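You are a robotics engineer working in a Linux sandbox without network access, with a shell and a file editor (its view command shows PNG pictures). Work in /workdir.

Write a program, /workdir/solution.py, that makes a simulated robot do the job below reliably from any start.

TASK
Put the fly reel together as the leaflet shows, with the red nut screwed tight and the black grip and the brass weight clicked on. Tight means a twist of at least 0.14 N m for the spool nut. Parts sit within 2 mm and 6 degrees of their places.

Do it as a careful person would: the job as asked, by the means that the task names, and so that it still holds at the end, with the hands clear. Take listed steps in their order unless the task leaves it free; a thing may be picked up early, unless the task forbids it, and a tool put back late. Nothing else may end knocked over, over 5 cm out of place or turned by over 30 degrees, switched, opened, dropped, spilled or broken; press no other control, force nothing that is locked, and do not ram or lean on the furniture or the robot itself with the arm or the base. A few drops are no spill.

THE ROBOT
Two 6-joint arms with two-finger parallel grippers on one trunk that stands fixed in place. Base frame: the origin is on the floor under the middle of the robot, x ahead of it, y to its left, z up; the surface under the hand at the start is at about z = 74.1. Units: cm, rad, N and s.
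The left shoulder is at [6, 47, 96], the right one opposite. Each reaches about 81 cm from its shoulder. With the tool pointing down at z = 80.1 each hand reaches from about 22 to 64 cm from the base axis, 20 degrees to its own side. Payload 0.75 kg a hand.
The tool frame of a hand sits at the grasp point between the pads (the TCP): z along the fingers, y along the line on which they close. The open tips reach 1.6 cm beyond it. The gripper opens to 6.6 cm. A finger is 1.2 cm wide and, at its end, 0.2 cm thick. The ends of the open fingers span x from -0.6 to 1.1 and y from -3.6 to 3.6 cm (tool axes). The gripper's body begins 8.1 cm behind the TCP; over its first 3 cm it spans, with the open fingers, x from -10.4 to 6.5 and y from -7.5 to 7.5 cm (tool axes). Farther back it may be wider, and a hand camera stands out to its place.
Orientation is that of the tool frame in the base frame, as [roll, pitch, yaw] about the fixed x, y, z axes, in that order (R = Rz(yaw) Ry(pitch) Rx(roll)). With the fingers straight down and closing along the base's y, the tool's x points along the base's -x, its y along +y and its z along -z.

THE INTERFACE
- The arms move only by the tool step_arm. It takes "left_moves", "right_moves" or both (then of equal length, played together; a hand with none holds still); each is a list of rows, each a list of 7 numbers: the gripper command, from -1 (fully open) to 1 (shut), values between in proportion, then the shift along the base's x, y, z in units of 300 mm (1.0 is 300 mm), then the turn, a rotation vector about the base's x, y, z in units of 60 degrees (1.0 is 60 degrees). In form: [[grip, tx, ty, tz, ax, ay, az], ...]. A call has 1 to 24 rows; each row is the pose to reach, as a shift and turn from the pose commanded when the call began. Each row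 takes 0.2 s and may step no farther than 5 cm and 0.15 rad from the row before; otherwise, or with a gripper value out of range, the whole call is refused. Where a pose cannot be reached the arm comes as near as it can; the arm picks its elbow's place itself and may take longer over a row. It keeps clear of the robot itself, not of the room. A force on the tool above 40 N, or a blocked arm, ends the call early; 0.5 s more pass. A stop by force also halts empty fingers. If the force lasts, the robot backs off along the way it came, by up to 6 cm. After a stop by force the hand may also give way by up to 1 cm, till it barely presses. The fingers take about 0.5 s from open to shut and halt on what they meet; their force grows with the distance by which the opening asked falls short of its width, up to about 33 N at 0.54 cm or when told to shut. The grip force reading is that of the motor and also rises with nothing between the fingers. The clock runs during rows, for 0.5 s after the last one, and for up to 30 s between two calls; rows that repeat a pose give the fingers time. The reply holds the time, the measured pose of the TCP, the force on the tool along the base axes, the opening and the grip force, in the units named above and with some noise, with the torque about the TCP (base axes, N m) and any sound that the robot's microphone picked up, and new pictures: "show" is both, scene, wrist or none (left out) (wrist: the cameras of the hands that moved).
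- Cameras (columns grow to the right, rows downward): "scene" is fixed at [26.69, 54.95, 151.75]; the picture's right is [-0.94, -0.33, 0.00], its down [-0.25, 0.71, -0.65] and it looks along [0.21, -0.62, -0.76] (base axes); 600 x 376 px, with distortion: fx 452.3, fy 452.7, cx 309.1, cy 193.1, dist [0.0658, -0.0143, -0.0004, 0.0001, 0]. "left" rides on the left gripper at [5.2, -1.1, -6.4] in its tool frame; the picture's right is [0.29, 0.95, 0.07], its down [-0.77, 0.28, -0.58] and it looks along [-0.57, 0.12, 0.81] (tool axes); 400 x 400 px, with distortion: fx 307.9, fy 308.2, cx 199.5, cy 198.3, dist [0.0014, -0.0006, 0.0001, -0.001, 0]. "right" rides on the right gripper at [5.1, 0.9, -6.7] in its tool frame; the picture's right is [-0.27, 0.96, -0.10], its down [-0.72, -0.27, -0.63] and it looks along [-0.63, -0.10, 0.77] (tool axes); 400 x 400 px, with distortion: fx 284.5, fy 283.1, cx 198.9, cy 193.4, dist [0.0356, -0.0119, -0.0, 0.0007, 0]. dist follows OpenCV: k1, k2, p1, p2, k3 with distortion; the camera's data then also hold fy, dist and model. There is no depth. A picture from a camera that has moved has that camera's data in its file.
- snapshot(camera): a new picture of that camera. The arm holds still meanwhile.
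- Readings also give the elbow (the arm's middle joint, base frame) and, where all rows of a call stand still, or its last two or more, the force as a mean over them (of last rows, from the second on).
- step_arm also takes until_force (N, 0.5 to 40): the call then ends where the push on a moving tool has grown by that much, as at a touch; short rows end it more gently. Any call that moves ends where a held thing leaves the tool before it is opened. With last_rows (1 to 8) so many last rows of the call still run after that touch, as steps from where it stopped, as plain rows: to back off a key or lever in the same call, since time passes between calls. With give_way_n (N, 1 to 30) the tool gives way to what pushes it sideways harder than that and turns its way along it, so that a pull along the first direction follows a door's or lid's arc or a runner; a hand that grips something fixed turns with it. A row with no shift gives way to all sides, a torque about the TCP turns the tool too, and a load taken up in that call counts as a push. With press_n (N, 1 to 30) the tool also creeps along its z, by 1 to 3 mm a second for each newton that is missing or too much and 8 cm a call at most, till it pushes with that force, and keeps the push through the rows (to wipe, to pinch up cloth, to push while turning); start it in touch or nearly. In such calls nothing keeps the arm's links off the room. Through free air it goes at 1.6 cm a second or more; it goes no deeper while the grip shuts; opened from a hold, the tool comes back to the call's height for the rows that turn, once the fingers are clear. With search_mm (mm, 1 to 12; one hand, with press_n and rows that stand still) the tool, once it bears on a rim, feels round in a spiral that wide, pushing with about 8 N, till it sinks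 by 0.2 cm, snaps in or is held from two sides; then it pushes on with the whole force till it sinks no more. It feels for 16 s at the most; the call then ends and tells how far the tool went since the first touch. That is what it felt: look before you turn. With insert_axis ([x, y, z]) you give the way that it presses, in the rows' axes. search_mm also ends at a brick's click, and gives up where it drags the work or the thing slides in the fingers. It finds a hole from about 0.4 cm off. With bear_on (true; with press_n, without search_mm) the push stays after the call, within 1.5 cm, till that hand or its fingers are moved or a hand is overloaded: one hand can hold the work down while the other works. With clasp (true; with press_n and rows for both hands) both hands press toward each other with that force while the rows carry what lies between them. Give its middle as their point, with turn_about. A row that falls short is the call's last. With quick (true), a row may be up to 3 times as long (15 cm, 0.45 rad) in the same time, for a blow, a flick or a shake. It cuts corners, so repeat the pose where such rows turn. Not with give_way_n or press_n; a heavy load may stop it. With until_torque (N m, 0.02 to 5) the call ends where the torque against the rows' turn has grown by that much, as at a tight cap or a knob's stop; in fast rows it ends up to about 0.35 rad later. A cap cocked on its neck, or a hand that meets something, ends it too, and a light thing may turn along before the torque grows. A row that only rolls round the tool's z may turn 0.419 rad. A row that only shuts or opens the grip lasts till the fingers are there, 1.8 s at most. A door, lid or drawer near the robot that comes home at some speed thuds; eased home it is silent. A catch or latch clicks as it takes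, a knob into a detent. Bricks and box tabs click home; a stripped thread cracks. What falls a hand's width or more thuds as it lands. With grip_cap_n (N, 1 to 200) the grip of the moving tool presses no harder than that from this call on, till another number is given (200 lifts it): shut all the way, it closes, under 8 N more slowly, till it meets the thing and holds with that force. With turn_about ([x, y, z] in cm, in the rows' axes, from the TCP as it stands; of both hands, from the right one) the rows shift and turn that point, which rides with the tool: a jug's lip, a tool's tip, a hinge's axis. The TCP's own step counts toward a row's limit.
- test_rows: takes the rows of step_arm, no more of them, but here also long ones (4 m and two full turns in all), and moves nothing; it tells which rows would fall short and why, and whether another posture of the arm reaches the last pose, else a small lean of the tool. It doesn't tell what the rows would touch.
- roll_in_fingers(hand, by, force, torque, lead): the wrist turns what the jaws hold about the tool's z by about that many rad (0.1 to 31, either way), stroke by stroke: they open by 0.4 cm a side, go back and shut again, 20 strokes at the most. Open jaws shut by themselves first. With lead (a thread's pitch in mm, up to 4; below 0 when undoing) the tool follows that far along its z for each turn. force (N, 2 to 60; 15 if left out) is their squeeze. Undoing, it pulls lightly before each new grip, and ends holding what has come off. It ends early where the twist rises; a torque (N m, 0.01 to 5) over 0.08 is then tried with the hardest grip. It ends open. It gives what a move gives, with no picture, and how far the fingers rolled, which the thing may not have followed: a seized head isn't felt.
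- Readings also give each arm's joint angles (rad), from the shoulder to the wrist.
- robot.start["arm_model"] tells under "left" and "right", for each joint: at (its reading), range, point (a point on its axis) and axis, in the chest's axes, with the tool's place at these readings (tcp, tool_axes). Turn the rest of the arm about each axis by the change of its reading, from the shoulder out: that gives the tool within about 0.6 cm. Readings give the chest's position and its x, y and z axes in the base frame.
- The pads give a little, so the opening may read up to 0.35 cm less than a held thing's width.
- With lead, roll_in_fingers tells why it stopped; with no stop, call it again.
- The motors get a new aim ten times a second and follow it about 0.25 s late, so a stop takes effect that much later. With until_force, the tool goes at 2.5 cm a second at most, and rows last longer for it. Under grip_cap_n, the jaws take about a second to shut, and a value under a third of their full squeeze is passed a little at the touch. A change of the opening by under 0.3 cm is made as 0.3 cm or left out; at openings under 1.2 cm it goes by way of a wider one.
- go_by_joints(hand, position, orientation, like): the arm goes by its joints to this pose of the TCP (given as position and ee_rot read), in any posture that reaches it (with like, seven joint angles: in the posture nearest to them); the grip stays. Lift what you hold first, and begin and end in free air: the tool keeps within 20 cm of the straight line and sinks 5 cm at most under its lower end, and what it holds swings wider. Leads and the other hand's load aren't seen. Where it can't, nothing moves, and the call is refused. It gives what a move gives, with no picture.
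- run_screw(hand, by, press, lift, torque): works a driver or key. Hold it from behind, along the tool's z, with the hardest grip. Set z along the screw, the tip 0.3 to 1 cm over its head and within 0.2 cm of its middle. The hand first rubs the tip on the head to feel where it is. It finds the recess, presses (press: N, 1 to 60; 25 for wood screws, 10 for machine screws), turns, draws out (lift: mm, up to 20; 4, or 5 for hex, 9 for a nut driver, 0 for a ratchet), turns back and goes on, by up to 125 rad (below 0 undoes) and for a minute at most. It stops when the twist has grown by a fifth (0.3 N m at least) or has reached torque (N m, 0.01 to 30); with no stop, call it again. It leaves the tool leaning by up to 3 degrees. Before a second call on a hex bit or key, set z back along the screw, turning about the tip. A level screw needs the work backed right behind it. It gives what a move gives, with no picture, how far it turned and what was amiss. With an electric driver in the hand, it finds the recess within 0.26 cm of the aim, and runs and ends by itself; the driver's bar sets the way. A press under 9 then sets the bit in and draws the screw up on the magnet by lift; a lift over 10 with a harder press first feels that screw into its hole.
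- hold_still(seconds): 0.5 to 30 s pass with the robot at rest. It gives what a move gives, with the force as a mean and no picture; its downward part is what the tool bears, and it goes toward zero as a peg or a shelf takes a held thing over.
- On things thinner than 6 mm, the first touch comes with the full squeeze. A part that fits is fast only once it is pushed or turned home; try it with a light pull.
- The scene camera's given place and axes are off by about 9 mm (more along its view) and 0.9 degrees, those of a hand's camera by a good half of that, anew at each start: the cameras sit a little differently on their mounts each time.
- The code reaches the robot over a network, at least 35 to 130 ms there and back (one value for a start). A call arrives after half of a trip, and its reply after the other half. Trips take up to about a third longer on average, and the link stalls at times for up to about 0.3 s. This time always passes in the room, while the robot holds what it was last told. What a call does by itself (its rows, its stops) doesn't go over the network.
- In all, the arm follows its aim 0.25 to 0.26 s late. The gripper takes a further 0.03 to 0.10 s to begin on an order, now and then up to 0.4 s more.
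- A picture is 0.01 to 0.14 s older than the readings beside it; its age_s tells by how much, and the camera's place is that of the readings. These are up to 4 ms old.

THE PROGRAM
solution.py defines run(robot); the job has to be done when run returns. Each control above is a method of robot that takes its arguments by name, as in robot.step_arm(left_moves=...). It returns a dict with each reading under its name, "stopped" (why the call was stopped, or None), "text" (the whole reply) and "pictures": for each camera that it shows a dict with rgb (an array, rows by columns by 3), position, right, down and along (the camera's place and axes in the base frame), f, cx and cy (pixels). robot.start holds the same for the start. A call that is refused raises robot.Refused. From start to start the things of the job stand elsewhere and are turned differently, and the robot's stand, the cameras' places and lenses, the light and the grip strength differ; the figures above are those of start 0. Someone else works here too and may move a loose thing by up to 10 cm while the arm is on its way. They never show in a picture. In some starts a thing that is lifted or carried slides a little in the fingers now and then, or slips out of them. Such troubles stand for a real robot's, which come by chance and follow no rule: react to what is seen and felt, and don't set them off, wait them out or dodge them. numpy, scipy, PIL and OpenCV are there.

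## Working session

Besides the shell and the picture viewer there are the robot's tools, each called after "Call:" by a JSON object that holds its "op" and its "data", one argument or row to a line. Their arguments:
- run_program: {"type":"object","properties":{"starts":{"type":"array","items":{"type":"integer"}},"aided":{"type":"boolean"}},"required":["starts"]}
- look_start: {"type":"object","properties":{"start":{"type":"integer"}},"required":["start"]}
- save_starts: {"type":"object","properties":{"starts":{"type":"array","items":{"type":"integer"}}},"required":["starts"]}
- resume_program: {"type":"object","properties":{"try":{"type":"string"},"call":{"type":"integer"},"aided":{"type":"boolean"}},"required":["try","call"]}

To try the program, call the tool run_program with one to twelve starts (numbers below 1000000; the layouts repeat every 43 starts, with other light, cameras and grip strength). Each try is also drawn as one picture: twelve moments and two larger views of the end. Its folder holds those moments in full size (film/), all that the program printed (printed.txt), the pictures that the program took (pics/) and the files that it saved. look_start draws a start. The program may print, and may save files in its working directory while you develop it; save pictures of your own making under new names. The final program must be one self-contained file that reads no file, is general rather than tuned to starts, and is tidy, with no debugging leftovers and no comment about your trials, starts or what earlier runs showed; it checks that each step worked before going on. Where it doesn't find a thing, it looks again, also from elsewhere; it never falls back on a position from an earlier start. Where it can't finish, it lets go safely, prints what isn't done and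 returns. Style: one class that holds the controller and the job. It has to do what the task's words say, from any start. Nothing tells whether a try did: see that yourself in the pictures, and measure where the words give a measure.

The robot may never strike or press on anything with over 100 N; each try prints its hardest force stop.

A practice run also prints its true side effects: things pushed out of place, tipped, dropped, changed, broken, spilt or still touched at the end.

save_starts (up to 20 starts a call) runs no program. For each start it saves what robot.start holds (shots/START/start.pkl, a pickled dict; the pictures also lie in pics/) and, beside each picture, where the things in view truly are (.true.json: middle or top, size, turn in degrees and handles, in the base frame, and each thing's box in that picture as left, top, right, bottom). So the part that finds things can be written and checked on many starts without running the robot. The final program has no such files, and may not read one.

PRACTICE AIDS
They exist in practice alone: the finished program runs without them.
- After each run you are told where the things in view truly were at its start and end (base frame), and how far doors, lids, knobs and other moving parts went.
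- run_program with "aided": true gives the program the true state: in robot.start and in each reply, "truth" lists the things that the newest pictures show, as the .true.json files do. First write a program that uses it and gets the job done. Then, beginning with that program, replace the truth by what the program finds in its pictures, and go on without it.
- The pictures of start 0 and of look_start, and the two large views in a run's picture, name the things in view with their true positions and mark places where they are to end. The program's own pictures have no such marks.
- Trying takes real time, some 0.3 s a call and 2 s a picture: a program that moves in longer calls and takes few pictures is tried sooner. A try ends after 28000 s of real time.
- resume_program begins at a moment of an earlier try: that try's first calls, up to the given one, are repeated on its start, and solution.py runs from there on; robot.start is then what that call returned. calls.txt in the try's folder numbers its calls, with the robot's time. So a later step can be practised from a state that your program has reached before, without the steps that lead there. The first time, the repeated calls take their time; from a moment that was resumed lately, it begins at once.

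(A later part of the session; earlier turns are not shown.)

```bash
cd /workdir && cat src/40_seeing.py
```

```text
    # ------------------------------------------------------------ seeing

    def shot(self, hand):
        """The hand's picture in the last reply, made ready for edge work."""
        picture = self.reply["pictures"][hand]
        return dict(picture, **prepared(picture["rgb"]), dist=[float(term) for term in picture["dist"]], hand=hand,
                    read=self.read(hand), width=self.reply[hand + "_grip_width"], held=self.held.get(hand))

    def lens(self, hand, errors):
        """The camera in the tool's axes; what is left of its error turns about the fingertips."""
        return shift(z=TIPS) @ nudge(errors[14:]) @ shift(z=-TIPS) @ self.mount[hand]

    def view(self, shot):
        """A shot with the camera's pose as now known, the fingers masked, and the things that may hide others."""
        hand, arm, errors = shot["hand"], self.arm[shot["hand"]], self.errors[shot["hand"]]
        tool = tool_pose(arm, shot["read"] + misreading(arm, shot["read"], errors))
        clear = np.pad(np.ones(np.subtract(shot["field"].shape, 6), np.uint8), 3)
        for side in -1, 1:
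            corners = np.add(FINGER_CORNERS, (0, shot["width"] / 2, 0)) * (1, side, 1)
            pixels = project(shot, carry(inv(self.mount[hand]), corners)).astype(np.int32)
            cv2.fillConvexPoly(clear, cv2.convexHull(pixels), 0)
        around = [(SHAPES[name], place) for name, place in self.places.items() if "solid" in self.shapes[name]]
        if shot["held"]:
            around.append((SHAPES[shot["held"][0]], tool @ shot["held"][1]))
        return dict(shot, camera=tool @ self.lens(hand, errors), clear=clear > 0, field=shot["field"] * clear,
                    around=around)

    def fit_mount(self, hand, shots):
        """Find how the camera sits on the hand from the edges of the open fingers."""
        fingers, faceted = (dict(lines=[np.add(edge, (0, WIDE / 2, 0)) * (1, side, 1) for edge in edges for side in (-1, 1)])
                            for edges in (FINGER_EDGES, FINGER_EDGES + FINGER_FACETS))
        clear = np.pad(np.ones(np.subtract(shots[0]["field"].shape, 6), bool), 3)
        views = [dict(shot, camera=self.mount[hand], clear=clear, around=()) for shot in shots]
        steady = dict(views[0], field=clear * np.mean([edge_field(shot["image"], 2, 2.2) for shot in shots], axis=0))
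        axes = self.mount[hand][:3, :3]
        aside = grid(spread(1.1, 0.06), spread(1.1, 0.06), [0]) @ axes.T
        tool = best_of(slide(faceted, shift(*depth * axes[:, 2]), [steady], aside) for depth in spread(3, 0.1))[1]
        self.mount[hand] = inv(refine(fingers, tool, views, [1] * 3 + [0.002] * 3)) @ self.mount[hand]

    def calibrate(self):
        """Fit both arms' errors so that all sightings of the frame agree for as long as it stayed in one place."""
        hands, stays, read, seen, doubt = (np.array([shot[key] for shot in self.sightings])
                                           for key in ("hand", "stay", "read", "seen", "doubt"))
        mean = (stays[:, None] == stays) / doubt ** 2
        mean /= mean.sum(1, keepdims=True)
        first = np.unique(stays, return_index=True)[1]

        def places(scaled):
            out = np.zeros_like(seen)
            for hand, errors in zip(HANDS, scaled.reshape(2, -1) * ERROR_SIZES):
                own, arm = hands == hand, self.arm[hand]
                tools = tool_pose(arm, read[own] + misreading(arm, read[own], errors))
                out[own] = tools @ self.lens(hand, errors) @ seen[own]
            return out

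        def misses(scaled):
            found = places(scaled)
            phase = 12 * heading(found[:, :, 0])
            facts = np.c_[point(found), 6 * found[:, :2, 2], 0.6 * np.cos(phase), 0.6 * np.sin(phase)]
            off = np.r_[((facts - mean @ facts) / doubt[:, None]).ravel(), (mean[first] @ found[:, :2, 2] / slants).ravel()]
            return np.r_[off / (1 + (off / 3) ** 2) ** 0.3, scaled]

        start = np.ravel([self.errors[hand] / ERROR_SIZES for hand in HANDS])
        slants = np.c_[[0.002 if self.even(spot, 5.5) else 0.015 for spot in point(places(start)[first])]]
        fit = least_squares(misses, start, max_nfev=12)
        return fit.cost, dict(zip(HANDS, fit.x.reshape(2, -1) * ERROR_SIZES))

    def sight(self, shot):
        """Measure the frame in one shot and calibrate on it; where that fits badly, the frame was moved."""
        shape, view = SHAPES["frame"], self.view(shot)
        score, place = match(shape, greenest([view], self.level), [view], 2.4, 2.4, 0.1, turn=True)
        share, seen = trace(view, shape, place)[3], inv(view["camera"]) @ place
        if score < 0.52 or share < 0.5:
            DEBUG('frame not seen', score, share)
            return
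        stay = self.sightings[-1]["stay"] if self.sightings else 0
        doubt = (0.02 + norm(point(seen)) ** 2 / 40000) / share ** 2
        self.sightings.append(dict(shot, stay=stay, seen=seen, doubt=doubt, score=score))
        misfit, errors = self.calibrate()
        DEBUG('frame', shot["hand"], stay, score, share, misfit - self.misfit, point(place - self.places["frame"]))
        if misfit > self.misfit + 25 and norm(point(place - self.places["frame"])) > 0.8:
            self.sightings[-1]["stay"] += 1
            misfit, errors = self.calibrate()
        self.misfit, self.errors = misfit, errors
        self.places["frame"] = self.view(shot)["camera"] @ seen
        self.level = self.places["frame"][2, 3]

    def review(self):
        """Measure each sighting again, starting from the best one of its stay, and calibrate anew."""
        for shot in self.sightings:
            best = best_of((other["score"] - 3 * other["doubt"], other)
                           for other in self.sightings if other["stay"] == shot["stay"])[1]
            view, guess = self.view(shot), self.view(best)["camera"] @ best["seen"]
            shot["seen"] = inv(view["camera"]) @ match(SHAPES["frame"], guess, [view], 0.3, 0.4, 0.1)[1]
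        self.misfit, self.errors = self.calibrate()
        views = [self.view(shot) for shot in self.sightings[-4:] if shot["stay"] == self.sightings[-1]["stay"]]
        guess = views[-1]["camera"] @ views[-1]["seen"]
        self.places["frame"] = match(SHAPES["frame"], guess, views, 0.2, 0.1, turn=True)[1]
        self.level = self.places["frame"][2, 3]

    def vantages(self, hand, target, distance):
        """Reachable tool poses with room that show a point in the part of the picture that the fingers leave free."""
        yaw, lean = grid(spread(3, 0.25), spread(0.6, 0.15)).T
        tools = pose(hand_turn(yaw, lean), target) @ shift(*-point(self.mount[hand], 0, -0.22 * distance, distance))
        q, rays = joint_angles(self.arm[hand], tools), point(tools @ self.mount[hand]) - target
        good = (leeway(self.arm[hand], q) > 0.05) & (self.room(hand, tools).min(-1) > 2.5)
        good &= (tools[:, 2, 3] > self.level + 8.5) & (rays[:, 2] > 0.5 * distance)
        good &= target[0] + rays[:, 0] / rays[:, 2] * (TRUNK_TOP - target[2]) > TRUNK_FRONT + 1
        return dict(tool=tools[good], q=q[good], yaw=yaw[good], lean=lean[good], ray=rays[good] / distance)

    def look_from(self, hand, vantages, costs):
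        if not len(costs):
            raise RuntimeError(f"the {hand} hand has no place to look from")
        self.jaws[hand] = WIDE
        self.travel(hand, vantages["tool"][self.jittered(costs).argmin()], "wrist")
        return self.shot(hand)

    def look_at(self, target, count=2, distance=17):
        """Close shots of a point from different sides, by the hand that is better placed."""
        options = {hand: self.vantages(hand, target, distance) for hand in HANDS}
        hand = min(HANDS, key=lambda hand: norm(point(self.tool(hand)) - target) - 2 * min(len(options[hand]["q"]), 25))
        vantages, shots = options[hand], []
        costs = 2 * (1 - vantages["ray"][:, 2])
        for _ in range(count):
            shots.append(self.look_from(hand, vantages, costs + 0.3 * norm(vantages["q"] - self.joints(hand), axis=1)))
            ray = (point(self.tool(hand) @ self.mount[hand]) - target) / distance
            costs = costs + 4 * beyond(0.6, norm(vantages["ray"] - ray, axis=1))
        return shots

    def jittered(self, costs):
        """Costs with some chance added after a setback, so that the next try goes another way."""
        return costs + 0.4 * self.setbacks * self.dice.random(np.shape(costs))

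    def inside_mat(self, spots):
        """How far points lie within the mat's edge."""
        return ((13, 27) - np.abs(carry(inv(self.places["mat"]), spots)[..., :2])).min(-1)

    def even(self, spot, radius):
        """Whether a thing of some radius lies level at a spot, not across the mat's edge."""
        return "mat" in self.places and not -radius < self.inside_mat(spot)[0] < radius / 3

    def find_leaflet(self, views):
        """Place the leaflet on the leaning plane that holds most of the marks seen above the table."""
        marks = print_marks(views) - (0, 0, self.level)
        marks = marks[(marks[:, 2] > 2.5) & (marks[:, 2] < 28) & (np.abs(marks[:, 0] - 70) < 30)]
        planes = []
        for turn in about(2, spread(0.7, 0.02)) @ about(1, SLOPE):
            depth, side = (marks @ turn)[:, :2].T
            for far in np.arange(25, 90, 0.4):
                on = np.abs(depth - far) < 0.6
                planes.append((on.sum(), (turn, far, side[on])))
        count, (turn, far, side) = best_of(planes)
        DEBUG('leaflet', count, len(marks))
        if count >= 25:
            low, high = np.percentile(side, (2, 98))
            slack = max(42 - (high - low), 2)
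            self.shapes["leaflet"] = dict(boxes=[((0, low - slack, 0), (10, high + slack, 30))])
            self.places["leaflet"] = pose(turn, (*turn[:2, 0] * far / np.cos(SLOPE) ** 2, self.level))

    def find_board(self, name, field, views):
        """Place the mat or the washer rest where a map's edges best follow its rectangle."""
        shape = SHAPES[name]
        points, tangents = outline(shape, np.array([0, 0, 200.0]), CELL)
        score, spot, yaw = max((*peaks(echo(field, points @ about(2, -yaw), tangents @ about(2, -yaw), 0.3), 1)[0], yaw)
                               for yaw in np.arange(-1, 1, 0.04))
        DEBUG(name, score)
        self.places[name] = refine(shape, pose(about(2, yaw), (*spot, self.level)), views,
                                   (0.5, 0.5, 0.01, 0.001, 0.001, 0.05), reaches=(8, 5, 3))

    def examine(self, name, foot, views, reach, depth):
        """Try a part in each attitude near a point, in the best views of it; gives agreement and pose."""
        shape, fits = SHAPES[name], []
        views = sorted(views, key=lambda view: norm(point(view["camera"]) - foot) ** 2 / (view["camera"][2, 3] - foot[2]))
        views = list(itertools.islice((view for view in views if trace(view, shape, shift(*foot))[3] > 0.6), 4))
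        for rarity, guess in attitudes(shape, foot) if views else ():
            score, place = match(shape, guess, views, reach, depth, turn=True)
            if place[2, 2] < -0.7:  # on its head, a part shows its bore
                score += 0.5 * slide(dict(rings=[(0, 0, shape["bore"], 0)]), place, views)[0]
            score -= 0.4 * beyond(self.level - 0.5, underside(shape, place)[2])
            fits.append((score - rarity - off_colour(name, place, views) - 0.12 / len(views) ** 2, place))
        return best_of(fits)

    def detect(self, name, views, maps):
        """Look for a part all over the table, in top views at several heights; gives its pose, or None."""
        top, spots = {"spool": 2.4, "grip": 1.0}.get(name, SHAPES[name]["height"]), []
        near = carry(self.places["mat"], SHAPES["mat"]["lines"])[..., 0].min()
        for z in (z for z in maps if -0.7 < z - top < 1.9):
            for score, spot in peaks(likeness(name, *maps[z]), 100):
                column = np.c_[[spot] * 2, self.level + np.array([0.1, 1.4])]
                score -= 0.5 * beyond(2, self.gaps(column, but=("mat", "rest", "trunk")).min())
                score -= min(0.05 * beyond(near + 1, spot[0]), 0.3) + 0.5 * beyond(18, spot[0])
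                score -= 0.1 * beyond(np.abs(spot), (68, 44)).sum()
                score -= 0.25 * sum(other == name and norm(wrong[:2] - spot) < 2 for other, wrong in self.mistaken)
                if name == "grip":  # the trough between the rest's rails is as dark as the grip
                    score -= beyond(0.4, distance_to(SHAPES["rest"], carry(inv(self.places["rest"]), column))[1])
                spots.append((score, np.r_[spot, self.level + max(z - top, 0)]))
        spots.sort(key=lambda entry: -entry[0])
        fits = [(score, *self.examine(name, spot, views, 0.5, 0.4)) for score, spot in spots[:8]
                if score > spots[0][0] - 0.2]
        DEBUG(name, [np.r_[f[:2], middle(SHAPES[name], f[2]), f[2][2, 2]].round(2).tolist() for f in sorted(fits, key=lambda f: -f[0] - f[1])[:3] if f[2] is not None])
        DEBUG(keep=(spots, fits))
        return best_of((rough + fine, place) for rough, fine, place in fits)[1]

    def scan(self):
        """Shots of the whole table from above."""
        shots = []
        for hand, side in zip(HANDS, (1, -1)):
            for x, y in (24, 34), (39, 34), (54, 34), (54, 19), (54, 4), (39, 4), (24, 4), (24, 19), (39, 19):
                vantages = self.vantages(hand, np.array([x, side * y, self.level]), 30)
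                costs = np.abs(vantages["yaw"]) + 3 * np.abs(vantages["lean"] - (x - 69) / 100)
                shots.append(self.look_from(hand, vantages, costs))
        return shots

    def take_stock(self, shots):
        """Find the furniture and all loose parts in the shots of a scan."""
        loose = [name for name in ("spool", "gear", "washer", "nut", "weight", "bearing", "grip") if name not in self.built]
        self.places = {name: place for name, place in self.places.items() if name not in loose}
        views = [self.view(shot) for shot in shots]
        maps = {z: top_view(views, self.level + z) for z in (0.3, 1.1, 2.1)}
        self.find_leaflet(views)
        for name in "mat", "rest":
            self.find_board(name, maps[0.3][1], views)
        for name in loose:
            place = self.detect(name, [self.view(shot) for shot in shots], maps)
            if place is not None:
                self.places[name] = place
                DEBUG(check=(name, place))

    def seat(self, name, above=0.0):
        """A part's pose on its peg."""
        base, x, _, home = PEGS[name]
        return self.places[base] @ shift(x, 0, home + above)

    def on_reel(self, name):
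        """Whether a thing was last known to be within the frame's rim."""
        return name in self.places and norm(point(self.places[name] - self.places["frame"])[:2]) < 4.5

    def note(self, name, place):
        """Keep a thing's new pose; the frame and all that is on it move as one."""
        reel = [other for other in ("frame", *PEGS) if self.on_reel(other)]
        moved = shift(*point(place - self.places.get(name, place)))
        self.places.update({other: moved @ self.places[other] for other in reel if name in reel}, **{name: place})
        self.places.update({other: self.seat(other) for other in self.built if PEGS[other][0] == "spool"})

    def track(self, name, shots, reach=0.8, turn=False, depth=0.3):
        """Measure a thing anew near its known pose, a small one at its known height; gives the difference."""
        shape, known, views = SHAPES[name], self.places[name], [self.view(shot) for shot in shots]
        score, place = match(shape, known, views, reach, depth * (shape["radius"] > 4), 0.005, turn)
        DEBUG('track', name, score, [round(trace(v, shape, place)[3], 2) for v in views], middle(shape, place - known), check=(name, place))
        if score < SEEN:
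            raise RuntimeError(f"the {name} is not where it was")
        self.note(name, pins_told_apart(place, views) if turn and name == "spool" else place)
        return middle(shape, place - known)

    def locate(self, name):
        """Look closely at a loose part; where it is not, search the table again."""
        shape = SHAPES[name]
        for _ in range(3):
            if name not in self.places:
                self.take_stock(self.scan())
            if name not in self.places:
                break
            known = self.places[name]
            shots = self.look_at(middle(shape, known), 2 + lying(known), 16 + shape["radius"])
            views = [self.view(shot) for shot in shots]
            score, place = self.examine(name, underside(shape, known), views, 1.2, 0.5)
            DEBUG('locate', name, score, check=(name, place))
            if score > SEEN:
                self.places[name] = pins_told_apart(place, views) if name == "spool" else place
                return
            self.mistaken.append((name, middle(shape, self.places.pop(name))))
        raise RuntimeError(f"the {name} is nowhere to be seen")

    def find_reel(self):
        """Look at the reel as far as it is built; where it is not, search the table for it."""
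        name = "spool" if "spool" in self.built else "frame"
        try:
            self.track(name, self.look_at(point(self.places[name]), 2, 22), 2.5, turn=True)
        except RuntimeError:
            views, height = [self.view(shot) for shot in self.scan()], self.places[name][2, 3]
            spot = point(greenest(views, height))
            if name == "spool":
                spot[:2] = peaks(likeness(name, *top_view(views, height + 2.4)), 1)[0][1]
            self.note(name, pose(self.places[name][:3, :3], spot))
            self.track(name, self.look_at(spot, 2, 22), 2.5, turn=True)

    def gauge(self, name):
        """Look at a part's peg; gives how far above its seat the part is there, or None if it is not on it."""
        shape, (base, _, tip, home) = SHAPES[name], PEGS[name]
        shots = self.look_at(point(self.seat(name, shape["height"])), 3, 16 + shape["radius"])
        needed = SEEN - 0.04 if name in self.places else SEEN + 0.08
        self.places[name] = self.seat(name)
        try:
            self.track(base, shots, 1.5, turn=base == "spool", depth=0.3 * (name != "spool"))
        finally:
            del self.places[name]
        views = [self.view(shot) for shot in shots]
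        starts = self.seat(name) @ pose(about(2, np.arange(0, 0.5, 0.131) if name == "spool" else [0]))
        rough, aside = suited(views, shape, self.seat(name)), grid(spread(0.1, 0.1), spread(0.1, 0.1), [0])
        place = best_of(slide(shape, start @ shift(z=z), rough, aside)
                        for start in starts for z in np.arange(0, tip - home, 0.2))[1]
        score, place = match(shape, place, views, 0.1, 0.2, 0.05, turn=name == "spool")
        score = (score + min(slide(shape, place, [view])[0] for view in rough)) / 2 - off_colour(name, place, views)
        off = point(inv(self.seat(name)) @ place)
        DEBUG('gauge', name, score, off, np.degrees(place[:2, 2]), [slide(shape, place, [view])[0] for view in rough], check=(name, place))
        if score < needed or norm(off[:2]) > 0.35:
            return None
        self.places[name] = place
        return off[2]
```

```bash
cd /workdir && cat src/50_handling.py
```

```text
    # ------------------------------------------------------------ planning

    def awkwardness(self, hand, tools, opening, name):
        """What it costs to take or leave a part at tool poses: little leeway, little room, much lean."""
        arm, costs = self.arm[hand], np.full(tools.shape[:-2], np.inf)
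        free = np.min([leeway(arm, joint_angles(arm, at))
                       for at in (tools, tools @ shift(z=-6), shift(z=8) @ tools)], axis=0)
        slant = np.arccos(np.clip(-tools[..., 2, 2], -1, 1))
        good = (free > 0.06) & (slant < 0.85)
        gaps = self.room(hand, tools[good], opening, but=("mat", name))
        body = self.room(hand, tools[good], opening, but=set(self.places) - {"trunk", "leaflet"} | {name}).min(-1)
        costs[good] = (4 * beyond(0.35, free[good]) + 1.5 * slant[good] + (beyond(1, gaps) ** 2).sum(-1)
                       + 30 * beyond(0, gaps.min(-1)) + beyond(1.5, body) ** 2)
        return costs

    def plan(self, name, foot, tilt=0.0, leans=spread(0.77, 0.11), facing=None):
        """The cheapest way to bring a loose part onto a point with its axis at a tilt: cost, hand and two tool poses."""
        shape, place, plans = SHAPES[name], self.places[name], []
        axis, circle = place[:3, 2], np.arange(-12, 12) * np.pi / 12
        yaw, lean = grid(heading(axis) + np.array([0, np.pi]) if lying(place) else circle, leans).T
        now = np.arctan2(axis[0] * np.cos(yaw) + axis[1] * np.sin(yaw), axis[2])
        hold = point(place, z=shape["hold"] if axis[2] > -0.7 else shape["height"] - shape["hold"])
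        takes = pose(hand_turn(yaw, lean + tilt - now), hold) @ inv(PINCH)
        spins = np.zeros((1, 24)) + circle + (0 if facing is None else facing - heading(place[:, 0]))
        leaves = pose(hand_turn(yaw[:, None] + spins, lean[:, None]), foot + (0, 0, half_height(shape, np.cos(tilt))))
        leaves = leaves @ pose(np.eye(3), -middle(shape, inv(takes) @ place))[:, None]
        costs = 0.05 * np.abs(wrap(spins)) + 0 * yaw[:, None] + (facing is not None) * np.abs(circle) ** 0.5
        if name == "spool":
            costs += 2 * (takes[:, None, :3, 1] @ place[:3, 0]) ** 4
        if abs(np.sin(tilt)) > 0.5:  # left on its side, it has to be easy to stand up next
            onward = hand_turn(yaw[:, None] + spins + np.array([0, np.pi])[:, None, None], 0)
            onward = pose(onward @ about(1, np.array([0.5, -0.5])[:, None, None] * tilt), point(leaves @ PINCH))
            costs += np.min([self.awkwardness(hand, onward @ inv(PINCH), shape["width"] + 2, name) for hand in HANDS],
                            axis=(0, 1), initial=30)
        for hand in HANDS:
            total = costs + self.jittered(self.awkwardness(hand, takes, shape["width"] + 2, name))[:, None]
            rows = np.isfinite(total[:, 0])
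            total[rows] += self.awkwardness(hand, leaves[rows], shape["width"] + 1.2, name)
            take, leave = np.unravel_index(total.argmin(), total.shape)
            plans.append((total[take, leave], hand, takes[take], leaves[take, leave]))
        return min(plans, key=lambda plan: plan[0])

    def upright_hand(self, name, spot, opening):
        """The handiest hand and tool pose to pinch a part at a point from straight above."""
        tools = pose(hand_turn(spread(3, 0.25), 0), spot) @ inv(PINCH)
        costs = np.array([self.awkwardness(hand, tools, opening, name)
                          + 0.3 * norm(np.nan_to_num(joint_angles(self.arm[hand], tools)) - self.joints(hand), axis=1)
                          for hand in HANDS])
        side, best = np.unravel_index(self.jittered(costs).argmin(), costs.shape)
        return HANDS[side], tools[best]

    def free_spots(self, name, start):
        """Points on the mat for a thing that is now at the start, with their costs; the start itself comes last."""
        spots = np.vstack([carry(self.places["mat"], grid(spread(11, 1), spread(25, 1), [0])), start])
        radius, reaches = SHAPES[name]["radius"], self.reaches(spots)
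        main = reaches.min(0) if name == "frame" else reaches[self.reaches(point(self.places["frame"])).argmin()]
        other = reaches.max(0) if name == "frame" else reaches[reaches[:, -1].argmin()]
        gaps = self.gaps(spots + (0, 0, 0.15), but=("mat", name)) - radius
        costs = (beyond(main, 53) + 0.2 * beyond(other, 55) + beyond(other, 66) + beyond(29, spots[:, 0])
                 + beyond(4, gaps) ** 2 + 30 * beyond(2.2, gaps) + beyond(3 + radius / 2, self.inside_mat(spots)) ** 2
                 + 0.05 * norm(spots - start, axis=1))
        return spots, costs

    def plan_move(self, name):
        """A way to set a loose thing down where it is easier to reach, and nearer to upright."""
        spots, costs = self.free_spots(name, point(self.places[name]))
        costs[-1], plans = np.inf, []
        facing = heading(self.places[name][:, 0]) if name == "frame" else None
        tilts = [0] if self.places[name][2, 2] > 0.7 else [0, np.pi / 2, -np.pi / 2, np.pi]
        for _ in range(3 + len(tilts)):
            best = costs.argmin()
            for tilt in tilts:
                cost, *way = self.plan(name, spots[best], tilt, facing=facing)
                plans.append((cost + costs[best] + 4 * abs(tilt), *way))
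            costs[norm(spots - spots[best], axis=1) < 4] = np.inf
        return min(plans, key=lambda plan: plan[0])

    # ------------------------------------------------------------ handling

    def grasp(self, hand, name):
        """Shut the jaws on a part, which centres it between them."""
        shape, width = SHAPES[name], self.set_jaws(hand, 0)
        DEBUG('grasp', name, width, self.reply[hand + "_gripper_force"])
        if abs(width - shape["width"]) > 0.35:
            raise RuntimeError(f"the fingers missed the {name}")
        grasp = inv(self.tool(hand)) @ self.places.pop(name)
        hold = point(grasp, z=shape["hold"])
        self.held[hand] = name, shift(y=-hold[1]) @ aligned(grasp, grasp[:3, 2], grasp[:3, 2] * (1, 0, 1), hold)

    def pick(self, hand, name, tool):
        """Close in on a loose part along the fingers, measuring it on the way, and lift it."""
        self.jaws[hand] = SHAPES[name]["width"] + 2
        self.travel(hand, tool @ shift(z=-6), "wrist")
        shots = []
        for back in 2.5, 0:
            shots.append(self.shot(hand))
            tool = shift(*self.track(name, shots)) @ tool
            self.line(hand, tool @ shift(z=-back), show="wrist")
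        tool = shift(*self.track(name, [shots[-1], self.shot(hand)], 0.3)) @ tool
        for _ in range(2):
            if norm(point(tool - self.tool(hand))) > 0.13:
                self.line(hand, tool)
        DEBUG('pick', point(self.tool(hand) - tool))
        if norm(point(tool - self.tool(hand))) > 0.45:
            raise RuntimeError(f"something keeps the fingers from the {name}")
        self.grasp(hand, name)
        self.line(hand, shift(z=4) @ self.tool(hand), 1.0)

    def inspect(self, hand):
        """Measure in the last picture how the held part sits in the fingers, where it may have slid."""
        (name, grasp), tool = self.held[hand], self.tool(hand)
        if not self.holds(hand):
            raise RuntimeError(f"the {name} has slipped")
        shape, known, axes = SHAPES[name], tool @ grasp, tool[:3, :3] @ about(1, -0.6)  # z along the line of sight
        views = suited([self.view(self.shot(hand))], shape, known)
        starts = known, slide(shape, known, views, np.outer(spread(0.8, 0.04), axes[:, 0]))[1]
        stayed, slid = (slide(shape, refine(shape, start, views, (0.2, 0.03, 0.05, 0.01, 0.012, 0.01), axes), views)
                        for start in starts)
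        score, place = slid if slid[0] > stayed[0] + 0.1 else stayed
        DEBUG('inspect', name, stayed[0], slid[0], point(inv(tool) @ place - grasp), np.degrees((inv(tool) @ place - grasp)[:3, 2]), check=(name, place))
        if score > SEEN:
            self.held[hand] = name, inv(tool) @ place

    def holding_at(self, hand, goal):
        """The nearest tool pose that has the held part's foot and axis on those of a pose."""
        tool, grasp = self.tool(hand), self.held[hand][1]
        part = tool @ grasp
        return shift(*point(goal - part)) @ aligned(tool, part[:3, 2], goal[:3, 2], point(part))

    def withdraw(self, hand):
        """Draw the fingers back the way they point."""
        self.line(hand, self.tool(hand) @ shift(z=-6), 1.0)

    def release(self, hand):
        """Ease off and open the jaws just enough to leave the held part where it is."""
        name, grasp = self.held.pop(hand)
        self.line(hand, self.tool(hand))
        self.places[name] = self.tool(hand) @ grasp
        self.set_jaws(hand, SHAPES[name]["width"] + 1.3)

    def set_down(self, hand, tool):
        """Carry the held part to a tool pose on the table and leave it there."""
        self.travel(hand, shift(z=4) @ tool, "wrist")
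        name, planned = self.held[hand]
        self.inspect(hand)
        if (tool @ planned)[2, 2] > 0.7:
            tool = self.holding_at(hand, shift(*point(tool @ planned)))
        self.line(hand, shift(z=0.8) @ tool)
        self.lower(hand, shift(z=-1.2) @ tool, 0.22)
        self.release(hand)
        self.withdraw(hand)

    def put_aside(self, hand):
        """Set the held part down on a free spot nearby, turned as it is."""
        name, grasp = self.held[hand]
        self.line(hand, shift(z=beyond(self.level + 8, point(self.tool(hand) @ grasp)[2])) @ self.tool(hand))
        foot = underside(SHAPES[name], self.tool(hand) @ grasp)
        spots, costs = self.free_spots(name, np.r_[foot[:2], self.level])
        tools = pose(np.eye(3), spots - foot) @ self.tool(hand)
        costs += self.awkwardness(hand, tools, SHAPES[name]["width"] + 1.3, name)
        self.set_down(hand, tools[self.jittered(costs).argmin()])

    def holds(self, hand):
        """Whether the jaws still stand about as wide as the part that they took."""
        width = self.reply[hand + "_grip_width"]
        return hand in self.held and abs(width - SHAPES[self.held[hand][0]]["width"]) < 0.5

    def on_peg(self, hand):
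        """Whether the held part has its peg in it."""
        name, grasp = self.held[hand]
        if name == "frame":
            return False
        off = point(inv(self.seat(name)) @ self.tool(hand) @ grasp)
        return norm(off[:2]) < 0.5 and off[2] < PEGS[name][2] - PEGS[name][3] + 0.1

    def move(self, name):
        cost, hand, take, leave = self.plan_move(name)
        DEBUG('move', name, cost, hand, point(take), take[:3, 2], point(leave), leave[:3, 2])
        if cost > 60:
            raise RuntimeError(f"no hand can get at the {name}")
        self.pick(hand, name, take)
        self.set_down(hand, leave)

    def fetch(self, name):
        """Bring a loose part to just above its peg, by way of the mat if need be; gives the hand that holds it."""
        base, _, tip, home = PEGS[name]
        leans = spread(0.66, 0.11) if name in ("washer", "gear", "spool") else [0]
        facing = heading(self.places["frame"][:, 0]) if name == "spool" else None
        for moves in range(5):
            self.locate(name)
            cost, hand, take, leave = self.plan(name, point(self.seat(name, 0.5)), 0, leans, facing)
            DEBUG('plan', name, cost, hand, point(take), take[:3, 2], point(leave), leave[:3, 2])
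            if cost < 12 + 10 * moves:
                break
            self.move(name)
        else:
            raise RuntimeError(f"no hand can bring the {name} to its place")
        above = shift(z=tip - home + 2.5) @ leave
        if name == "spool":  # once in the hand, it hides the frame from the camera
            self.travel(hand, above, "wrist")
            self.track(base, [self.shot(hand)])
        self.pick(hand, name, take)
        self.travel(hand, above, "wrist")
        return hand

    def line_up(self, hand):
        """From the last picture and a nearer one, centre the held part just above the tip of its peg."""
        name = self.held[hand][0]
        base, _, tip, home = PEGS[name]
        for gap, show in (0.9, "wrist"), (0.35, "none"):
            self.inspect(hand)
            if name != "spool":
                self.track(base, [self.shot(hand)])
            self.line(hand, self.holding_at(hand, self.seat(name, tip - home + gap)), show=show)

    def caught(self, hand):
        """Whether a light pull on the held part takes the reel along."""
        base = PEGS[self.held[hand][0]][0]
        self.line(hand, self.tool(hand), show="wrist")
        self.track(base, [self.shot(hand)], turn=True)
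        start, places = self.tool(hand), dict(self.places)
        try:
            self.line(hand, shift(z=0.9) @ start, show="wrist")
            self.note(base, shift(*point(self.tool(hand) - start) / 2) @ places[base])
            return self.track(base, [self.shot(hand)])[2] > -0.05
        finally:
            self.places = places
            self.line(hand, start, 0.2)

    def thread(self, hand):
        """Slide the held part down its peg as far as it goes freely, circling a little where it catches."""
        name = self.held[hand][0]
        _, _, tip, home = PEGS[name]
        for _ in range(2):
            self.line_up(hand)
            goal = self.holding_at(hand, self.seat(name, SLID[name]))
            for radius in 0.12, 0.2, 0.28, 0:
                height = self.lower(hand, goal, 0.3)
                if not height:
                    return
                if radius:
                    self.circle(hand, shift(z=height - 0.2) @ goal, radius, sink=0.2)
            if name != "spool" and self.caught(hand):
                return
            self.line(hand, shift(z=tip - home - SLID[name] + 2) @ goal, show="wrist")
        raise RuntimeError(f"the {name} does not go onto its peg")

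    def push_home(self, name, height):
        """Press on top of a part that is on its peg, with the fingertips astride the spindle or shut."""
        opening = 0 if name in CLICK_ON else 1.1
        top = point(self.seat(name, SHAPES[name]["height"]))
        hand, tool = self.upright_hand(name, top + (0, 0, TIPS - PINCH[2, 3]), opening + 1)
        self.jaws[hand] = 2.5 * opening
        self.travel(hand, shift(z=height + 5) @ tool)
        self.line(hand, shift(z=height + 1) @ tool, show="wrist")
        self.track(PEGS[name][0], [self.shot(hand)])
        tool = shift(*point(self.seat(name, SHAPES[name]["height"])) - top) @ tool
        self.line(hand, shift(z=height + 0.5) @ tool)
        self.set_jaws(hand, opening)
        self.lower(hand, shift(z=-0.3) @ tool, 0.25)
        self.press(hand, name, tool, 31 + 4 * bool(self.setbacks) if name in PUSH_FITS else 11)
        self.line(hand, shift(z=0.4) @ self.tool(hand))
        self.set_jaws(hand, 2.5 * opening)
        self.withdraw(hand)

    def twist(self, hand, angle, push=0.0, show="none"):
        """Turn the hand clockwise about the spindle; gives the torque against that."""
        angles = np.linspace(0, -angle, int(abs(angle) / 0.14) + 2)[1:]
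        tool, axis = self.tool(hand), point(self.seat("nut"))
        if hand in self.held:
            tool = self.holding_at(hand, shift(*axis[:2], point(tool @ self.held[hand][1])[2]))
        self.follow(hand, joint_angles(self.arm[hand], turned(tool, about(2, angles), axis)), push, 2 * bool(push), show)
        DEBUG('twist', angle, self.joints(hand)[5], point(self.tool(hand)), self.reply[hand + "_contact_force"], self.reply[hand + "_moment"])
        return self.reply[hand + "_moment"][2]

    def stroke(self, hand):
        """Turn the held nut as far as the wrist goes; tells whether it came tight on the way."""
        self.twist(hand, 0, 7)
        while self.joints(hand)[5] < 2.1:
            torques = [self.twist(hand, 0.55, 7)]
            for push in (6, 6, 6, 9, 9, 9) if torques[0] > 0.14 else ():
                torques.append(self.twist(hand, 0.04, push))
                if sorted(torques)[-2] > TIGHT + 0.07 * (len(torques) < 7):
                    return True
        return False

    def start_nut(self, hand):
        """Set the held nut on the spindle's end and turn it until the thread has taken it."""
        for _ in range(4):
            self.twist(hand, -2.6 - self.joints(hand)[5], show="wrist")
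            self.line_up(hand)
            self.lower(hand, self.holding_at(hand, self.seat("nut")), 0.2)
            self.stroke(hand)
            if self.caught(hand):
                return
            self.line(hand, shift(z=2) @ self.tool(hand))
        raise RuntimeError("the thread does not take the nut")

    def tighten(self, height):
        """Run the nut down its thread, stroke by stroke, until it is tight."""
        hand = HANDS[self.reaches(point(self.seat("nut"))).argmin()]
        yaw = heading(point(self.seat("nut")) - self.arm[hand]["shoulder"]) + 2.6
        tool = pose(hand_turn(yaw, 0), point(self.seat("nut", height + 1.5))) @ inv(PINCH)
        self.jaws[hand] = 4.2
        self.travel(hand, shift(z=4) @ tool)
        self.line(hand, tool)
        for _ in range(14):
            self.twist(hand, -2.6 - self.joints(hand)[5], show="wrist")
            self.track("spool", [self.shot(hand)], turn=True)
            height = np.clip(point(inv(self.seat("nut")) @ self.places["nut"])[2], 0, 0.6)
            self.places["nut"] = shift(*point(self.seat("nut", height)))
            yaw = heading(-self.tool(hand)[:, 0])
            self.line(hand, pose(hand_turn(yaw, 0), point(self.places["nut"], z=SHAPES["nut"]["hold"])) @ inv(PINCH))
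            self.grasp(hand, "nut")
            tight = self.stroke(hand)
            self.release(hand)
            if tight:
                return self.withdraw(hand)
            self.line(hand, shift(z=0.5) @ self.tool(hand))
        raise RuntimeError("the nut does not come tight")
```

```bash
cd /workdir && cat src/60_job.py dev/log.py dev/g.py dev/sb.sh dev/sub.py mkres.sh
```

```text
    # ------------------------------------------------------------ the job

    def survey(self):
        """Calibrate cameras and arms, and find everything on the table."""
        shots = self.scan()
        for hand in HANDS:
            self.fit_mount(hand, [shot for shot in shots if shot["hand"] == hand])
        guess = self.places["frame"] = greenest([self.view(shot) for shot in shots], self.level)
        self.sightings, self.misfit = [], 0.0
        for shot in shots:
            if trace(self.view(shot), SHAPES["frame"], guess)[3] > 0.6:
                self.sight(shot)
        for hand in HANDS[::-1]:
            visited = []
            for _ in range(8):
                vantages = self.vantages(hand, point(self.places["frame"]), 22)
                apart = [norm((vantages["q"] - q) * (1, 1, 0.7, 1, 1, 0.4), axis=1) for q in [self.joints(hand), *visited]]
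                self.sight(self.look_from(hand, vantages, 0.25 * apart[0] - np.min(apart, axis=0) * bool(visited)))
                visited.append(self.joints(hand))
        if len(self.sightings) < 8:
            raise RuntimeError("the frame was not seen well enough")
        self.review()
        self.take_stock(self.scan() if self.sightings[-1]["stay"] else shots)
        self.review()
        DEBUG('survey', self.misfit, len(self.sightings), check=("frame", self.places["frame"]))

    def place_frame(self):
        """Move the frame to where both hands reach it well, unless it is there already."""
        costs = self.free_spots("frame", point(self.places["frame"]))[1]
        DEBUG('station', costs[-1], costs.min())
        if costs[-1] > costs.min() + 1.5 + self.setbacks:
            self.move("frame")
            self.find_reel()

    def put_on(self, name):
        """Take a loose part and leave it on its peg."""
        hand, self.snapped = self.fetch(name), False
        if name == "nut":
            self.start_nut(hand)
        else:
            self.thread(hand)
        if name in PUSH_FITS:
            self.press(hand, name, self.holding_at(hand, self.seat(name, beyond(SLID[name], 0.6))), 19)
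        self.release(hand)
        self.withdraw(hand)

    def fit(self, name):
        """Bring a part home on its peg, and see that it is."""
        height = self.gauge(name) if self.on_reel(name) or name not in self.places else None
        if height is None:
            self.put_on(name)
            height = self.gauge(name)
        if height is None:
            raise RuntimeError(f"the {name} is not on its peg")
        if name == "nut":
            self.tighten(height)
            height = self.gauge(name)
        elif height > HOME or name in PUSH_FITS and not self.snapped:
            self.push_home(name, height)
            height = self.gauge(name)
        if height is None or height > HOME:
            raise RuntimeError(f"the {name} is not home")
        if name in CLICK_ON and not self.snapped and self.setbacks < 2:
            raise RuntimeError(f"the {name} was not heard to click on")
        self.built.append(name)
        self.snapped = False

    def true_up(self):
        """Take the spool by its grip and bring it level, and round to where the leaflet shows it."""
        for _ in range(4):
            shots = self.look_at(point(self.places["frame"], y=2.5, z=2), 3, 21)
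            self.track("spool", shots, turn=True)
            views = [self.view(shot) for shot in shots]
            frame, spool = (match(SHAPES[name], self.places[name], views, 0.3, 0.2, 0.03, turn=True)[1]
                            for name in ("frame", "spool"))
            hold = shift(PEGS["grip"][1], 0, PEGS["grip"][3] + SHAPES["grip"]["hold"])
            spool = pins_told_apart(spool, views)
            start, end = spool @ hold, pose(frame[:3, :3], point(spool)) @ hold
            DEBUG('true_up', point(end - start), np.degrees(spin_of(frame[:3, :3] @ spool[:3, :3].T)), check=("frame", frame))
            DEBUG(check=("spool", spool))
            if norm(point(end - start)) < 0.16:
                return
            angle = wrap(heading(frame[:, 0]) - heading(spool[:, 0]))
            hand, tool = self.upright_hand("grip", point(start), SHAPES["grip"]["width"] + 1.5)
            self.jaws[hand] = SHAPES["grip"]["width"] + 1.5
            self.travel(hand, shift(z=5) @ tool)
            self.line(hand, shift(z=1.5) @ tool, show="wrist")
            tool = shift(*self.track("spool", [self.shot(hand)])) @ tool
            self.line(hand, tool)
            self.set_jaws(hand, 0)
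            shares = np.linspace(0, 1 + 0.07 / norm(point(end - start)), int(abs(angle) / 0.06) + 3)[1:]
            path = turned(tool, about(2, shares * angle), point(self.places["spool"]))
            path[:, 2, 3] += shares * (end - start)[2, 3]
            path[:, :3, :3] = tool[:3, :3]
            self.follow(hand, joint_angles(self.arm[hand], path))
            self.set_jaws(hand, SHAPES["grip"]["width"] + 1.5)
            self.withdraw(hand)

    def let_go(self):
        """Leave whatever a hand holds on its peg or on the table, and draw the hands back."""
        for hand in HANDS:
            self.settle(hand)
            if not self.holds(hand):
                self.held.pop(hand, None)
            elif self.on_peg(hand):
                self.release(hand)
            else:
                self.put_aside(hand)
            if self.room(hand, self.tool(hand)).min() < 1.5 and self.tool(hand)[2, 3] < self.level + 9:
                self.set_jaws(hand, self.reply[hand + "_grip_width"] + 0.6)
                self.withdraw(hand)

    def park(self):
        self.let_go()
        for hand in HANDS:
            self.travel(hand, PARKED[hand])

    def attempt(self, step, *names):
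        """Do a step, and after a setback tidy up and try again; tells whether it worked in the end."""
        for self.setbacks in range(6):
            try:
                if self.setbacks:
                    self.let_go()
                    if step not in (self.survey, self.park):
                        self.find_reel()
                step(*names)
                return True
            except (RuntimeError, self.robot.Refused) as trouble:
                print(f"Setback: {trouble}.")
        return False

    def run(self):
        for hand in HANDS:
            self.settle(hand)
        if self.attempt(self.survey) and self.attempt(self.place_frame):
            for name in PEGS:
                DEBUG('=====', name, state=self)
                if not self.attempt(self.fit, name):
                    break
            else:
                DEBUG('=====', 'true_up', state=self)
                self.attempt(self.true_up)
        self.attempt(self.park)
        missing = [name for name in PEGS if name not in self.built]
        print("Not done: " + ", ".join(missing) if missing else "The reel is put together.")


def run(robot):
    ReelJob(robot).run()


# ---- DEV ONLY
import pickle, time, traceback
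np.set_printoptions(precision=2, suppress=True, linewidth=200)
import builtins
def print(*a):
    with open('debug.txt','a') as f: builtins.print(*a,file=f)
    if str(a[0]).startswith(('Not done','The reel','cpu')): builtins.print(*a)
class Tap:
    def __init__(s, robot):
        s.r = robot; s.Refused = robot.Refused; s.start = robot.start; s.f = open('log.pkl', 'wb'); s.g = open('checks.pkl', 'wb'); s.n = 0; s.T = {}; s.h = open('states.pkl', 'wb'); s.job = None
        s.keep('start', {}, robot.start)
    def keep(s, name, k, o):
        if isinstance(o, dict):
            for t in o.get('truth') or []: s.T[t['name']] = dict(t, n=s.n)
            o = {a: b for a, b in o.items() if a not in ('left', 'right', 'scene')}
        st = [f.name for f in traceback.extract_stack()[:-2] if f.filename.endswith('solution.py')]
        pickle.dump((name, k, o, st), s.f); s.f.flush()
    def __getattr__(s, name):
        def call(**k):
            s.n += 1
            try: o = getattr(s.r, name)(**k)
            except s.Refused as e:
                print('REFUSED', s.n, name, e); s.keep(name, k, str(e)); raise
            s.keep(name, k, o)
            if o.get('pictures') and s.job: pickle.dump((s.n, {a: b for a, b in s.job.__dict__.items() if a not in ('robot', 'reply', 'sightings')}), s.h); s.h.flush()
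            x = [l for l in o['text'].split('\n') if not l.startswith(('left_', 'right_', 'chest', 'time_s', 'left joints', 'right joints', 'stops so far'))]
            if x and name != 'test_rows': print('   #', s.n, x)
            return o
        return call
NM={'frame':'reel frame','washer':'cork washer','gear':'click gear','bearing':'ball bearing','spool':'line spool','nut':'spool nut','grip':'crank grip','weight':'counterweight'}
TAP=[None]
def DEBUG(*a, keep=None, check=None, state=None):
    tap=TAP[0]
    if keep is not None: return
    a=list(a)
    if state is not None:
        d={k:v for k,v in state.__dict__.items() if k not in('robot','reply','sightings')}
        pickle.dump(d,open('state_%d.pkl'%tap.n,'wb')); a+=['t',state.reply.get('time_s'),'cpu',time.process_time()]
    if check is not None and check[1] is not None:
        n,P=check;t=tap.T.get(NM[n]);c=point(P,0,.75*(n=='frame'),SHAPES[n]['height']/2)
        pickle.dump(('check',dict(n=tap.n,what=a[:1],name=n,place=P),None,[]),tap.g);tap.g.flush()
        if t: a+=['| TRUE'+'?'*(tap.n-t['n']>3),n,c-t['centre'],'tilt %.0f/%d'%(np.degrees(np.arccos(np.clip(P[2,2],-1,1))),t['tilt'])]+['dyaw %.0f'%np.degrees(wrap(heading(P[:,0])-np.radians(t['yaw'])))]*(n in('frame','spool'))
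        else: a+=['| at',n,c,'tilt %.0f'%np.degrees(np.arccos(np.clip(P[2,2],-1,1)))]
    print(tap.n,*[('%.2f'%x if isinstance(x,(float,np.floating)) else np.array(x) if isinstance(x,list) and x and not isinstance(x[0],list) else x) for x in a])
GO = [ReelJob.run]
def run(robot):
    t = time.process_time(); tap = TAP[0] = Tap(robot); tap.job = ReelJob(tap); GO[0](tap.job); print('cpu %.0f calls %d' % (time.process_time() - t, tap.n))
import glob,pickle,sys,time
exec(compile(''.join(open(f).read() for f in sorted(glob.glob('/workdir/src/*.py'))),'/workdir/solution.py','exec'))
np.set_printoptions(precision=2,suppress=True,linewidth=200)
from mont import *
def log(name):
    f=open(sorted(glob.glob(f'/workdir/runs/{name}/log.pkl'))[-1],'rb');L=[]
    while 1:
        try:L.append(pickle.load(f))
        except Exception:return L
NM={'reel frame':'frame','cork washer':'washer','click gear':'gear','ball bearing':'bearing','line spool':'spool','spool nut':'nut','crank grip':'grip','counterweight':'weight','washer rest':'rest','rubber work mat':'mat','fly reel leaflet':'leaflet'}
def truth(L):
    T={}
    for c in L:
        if isinstance(c[2],dict):
            for t in c[2].get('truth') or []:T[NM.get(t['name'],t['name'])]=t
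    return T
def pics(L): return [(i,c[2]) for i,c in enumerate(L) if i and isinstance(c[2],dict) and c[2].get('pictures')]
QUIET=[0]
KEPT=[0]
def DEBUG(*a,keep=None,check=None,state=None):
    if keep is not None:KEPT[0]=keep
    elif not QUIET[0]:print('  ',*[('%.2f'%x if isinstance(x,(float,np.floating)) else x) for x in a])
class Fake:
    def __init__(s,L):s.start=L[0][2]
def job(name):
    L=log(name);j=ReelJob(Fake(L));S=[]
    for i,o in pics(L):
        j.reply=o;s=j.shot(list(o['pictures'])[0]);s['i']=i;s['truth']={NM.get(t['name']):t for t in o.get('truth') or []};S.append(s)
    return j,S,L
def draw(V,sh,T,k=3,r=100):
    ims=[]
    for s in V:
        uv=trace(s,sh,T,2)[1]
        if not len(uv):continue
        u=np.round((uv.min(0)+uv.max(0))/2)-.5;im=cv2.resize(np.clip(cv2.getRectSubPix(s['rgb'],(r,r),tuple(u))*1.2,0,255).astype(np.uint8),None,fx=k,fy=k,interpolation=cv2.INTER_CUBIC)
        for p in (uv-u+r/2)*k-.5:cv2.circle(im,tuple(np.round(p).astype(int)),int(k>2),(0,255,255),-1)
        ims.append(lab(im[::-1,::-1],s.get('i','')))
    return ims
STARTS=['018_start22','018_start38']+['019_start%d'%s for s in(0,5,7,10,14,17,18,23,28,30,32,36)]
def pick(all=None):
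    a=sys.argv[1:];all=all or STARTS
    if a in(['A'],['B']):QUIET[0]=1;return all[a==['B']::2]
    QUIET[0]=not a
    return a or all
def checks(name):
    f=open(f'/workdir/runs/{name}/checks.pkl','rb');L=[]
    while 1:
        try:L.append(pickle.load(f)[1])
        except Exception:return L
def restored(name,n=0):
    L=log(name);j=ReelJob(Fake(L));fs=sorted(glob.glob(f'/workdir/runs/{name}/state_*.pkl'),key=lambda f:int(f.split('_')[-1][:-4]))
    f=([f for f in fs if int(f.split('_')[-1][:-4])<=n] or fs[:1])[-1];j.__dict__.update(pickle.load(open(f,'rb')));return j,L
def shots_before(j,L,n,k):
    S=[]
    for i,o in [p for p in pics(L) if p[0]<=n][-k:]:
        j.reply=o;S.append(dict(j.shot(list(o['pictures'])[0]),i=i,truth={NM.get(t['name']):t for t in o.get('truth') or []}))
    return S
def states(name):
    f=open(f'/workdir/runs/{name}/states.pkl','rb');S={}
    while 1:
        try:n,d=pickle.load(f);S[n]=d
        except Exception:return S
def at(L,S,n):
    import copy
    j=ReelJob(Fake(L));j.__dict__.update(copy.deepcopy(S[n]));j.shapes={**j.shapes,**SHAPES};j.reply=L[n][2];return j
def true_err(L,n,name,P):
    for m in range(n,max(n-4,0),-1):
        for t in (L[m][2].get('truth') if isinstance(L[m][2],dict) else None) or []:
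            if NM.get(t['name'])==name:return point(P,0,.75*(name=='frame'),SHAPES[name]['height']/2)-t['centre'],t
    return None,None
RUNS=['024_start0','024_start5']+['025_start%d'%s for s in (7,10,14,17,22,28)]
# setbacks of runs: sh dev/sb.sh 025 [context]
for d in /workdir/runs/$1*; do echo "== $(basename $d)"; grep -v " lower " $d/debug.txt | grep -B${2:-0} "Setback\|While\|REFUSED" | cut -c1-170; done
import glob
def sub(a,b,n=1):
    hit=[f for f in sorted(glob.glob('/workdir/src/*.py')) if a in open(f).read()]
    assert hit and (n==0 or sum(open(f).read().count(a) for f in hit)==n),(hit,a)
    for f in hit:
        s=open(f).read();open(f,'w').write(s.replace(a,b))
def redef(name,text):
    """replace the def (method or function) called name"""
    import re
    for f in sorted(glob.glob('/workdir/src/*.py')):
        s=open(f).read();m=re.search(r'^( *)def %s\('%name,s,re.M)
        if m:
            e=re.compile(r'\n\n+(?= {0,%d}\S)|\n*\Z'%len(m[1])).search(s,m.end())
            open(f,'w').write(s[:m.start()]+text.strip('\n')+s[e.start():]);return
    raise KeyError(name)
# sh mkres.sh RUN CALL [python statements on job j]: build a solution that goes on from a picture call of a dev run
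sh mk.sh; cat >> solution.py <<F

def _resume(j):
    f = open('/workdir/runs/$1/states.pkl', 'rb')
    while 1:
        n, d = pickle.load(f)
        if n == $2: break
    j.__dict__.update(d); j.shapes.update(SHAPES); self = j
    for h in HANDS: j.settle(h)
    ${3:-pass}
    j.attempt(j.park)
GO[0] = _resume
_init = ReelJob.__init__
def __init__(s, robot):
    import types
    _init(s, types.SimpleNamespace(start=pickle.load(open('/workdir/runs/$1/log.pkl', 'rb'))[2])); s.robot, s.reply = robot, robot.start
ReelJob.__init__ = __init__
F
python -c "import solution"
```

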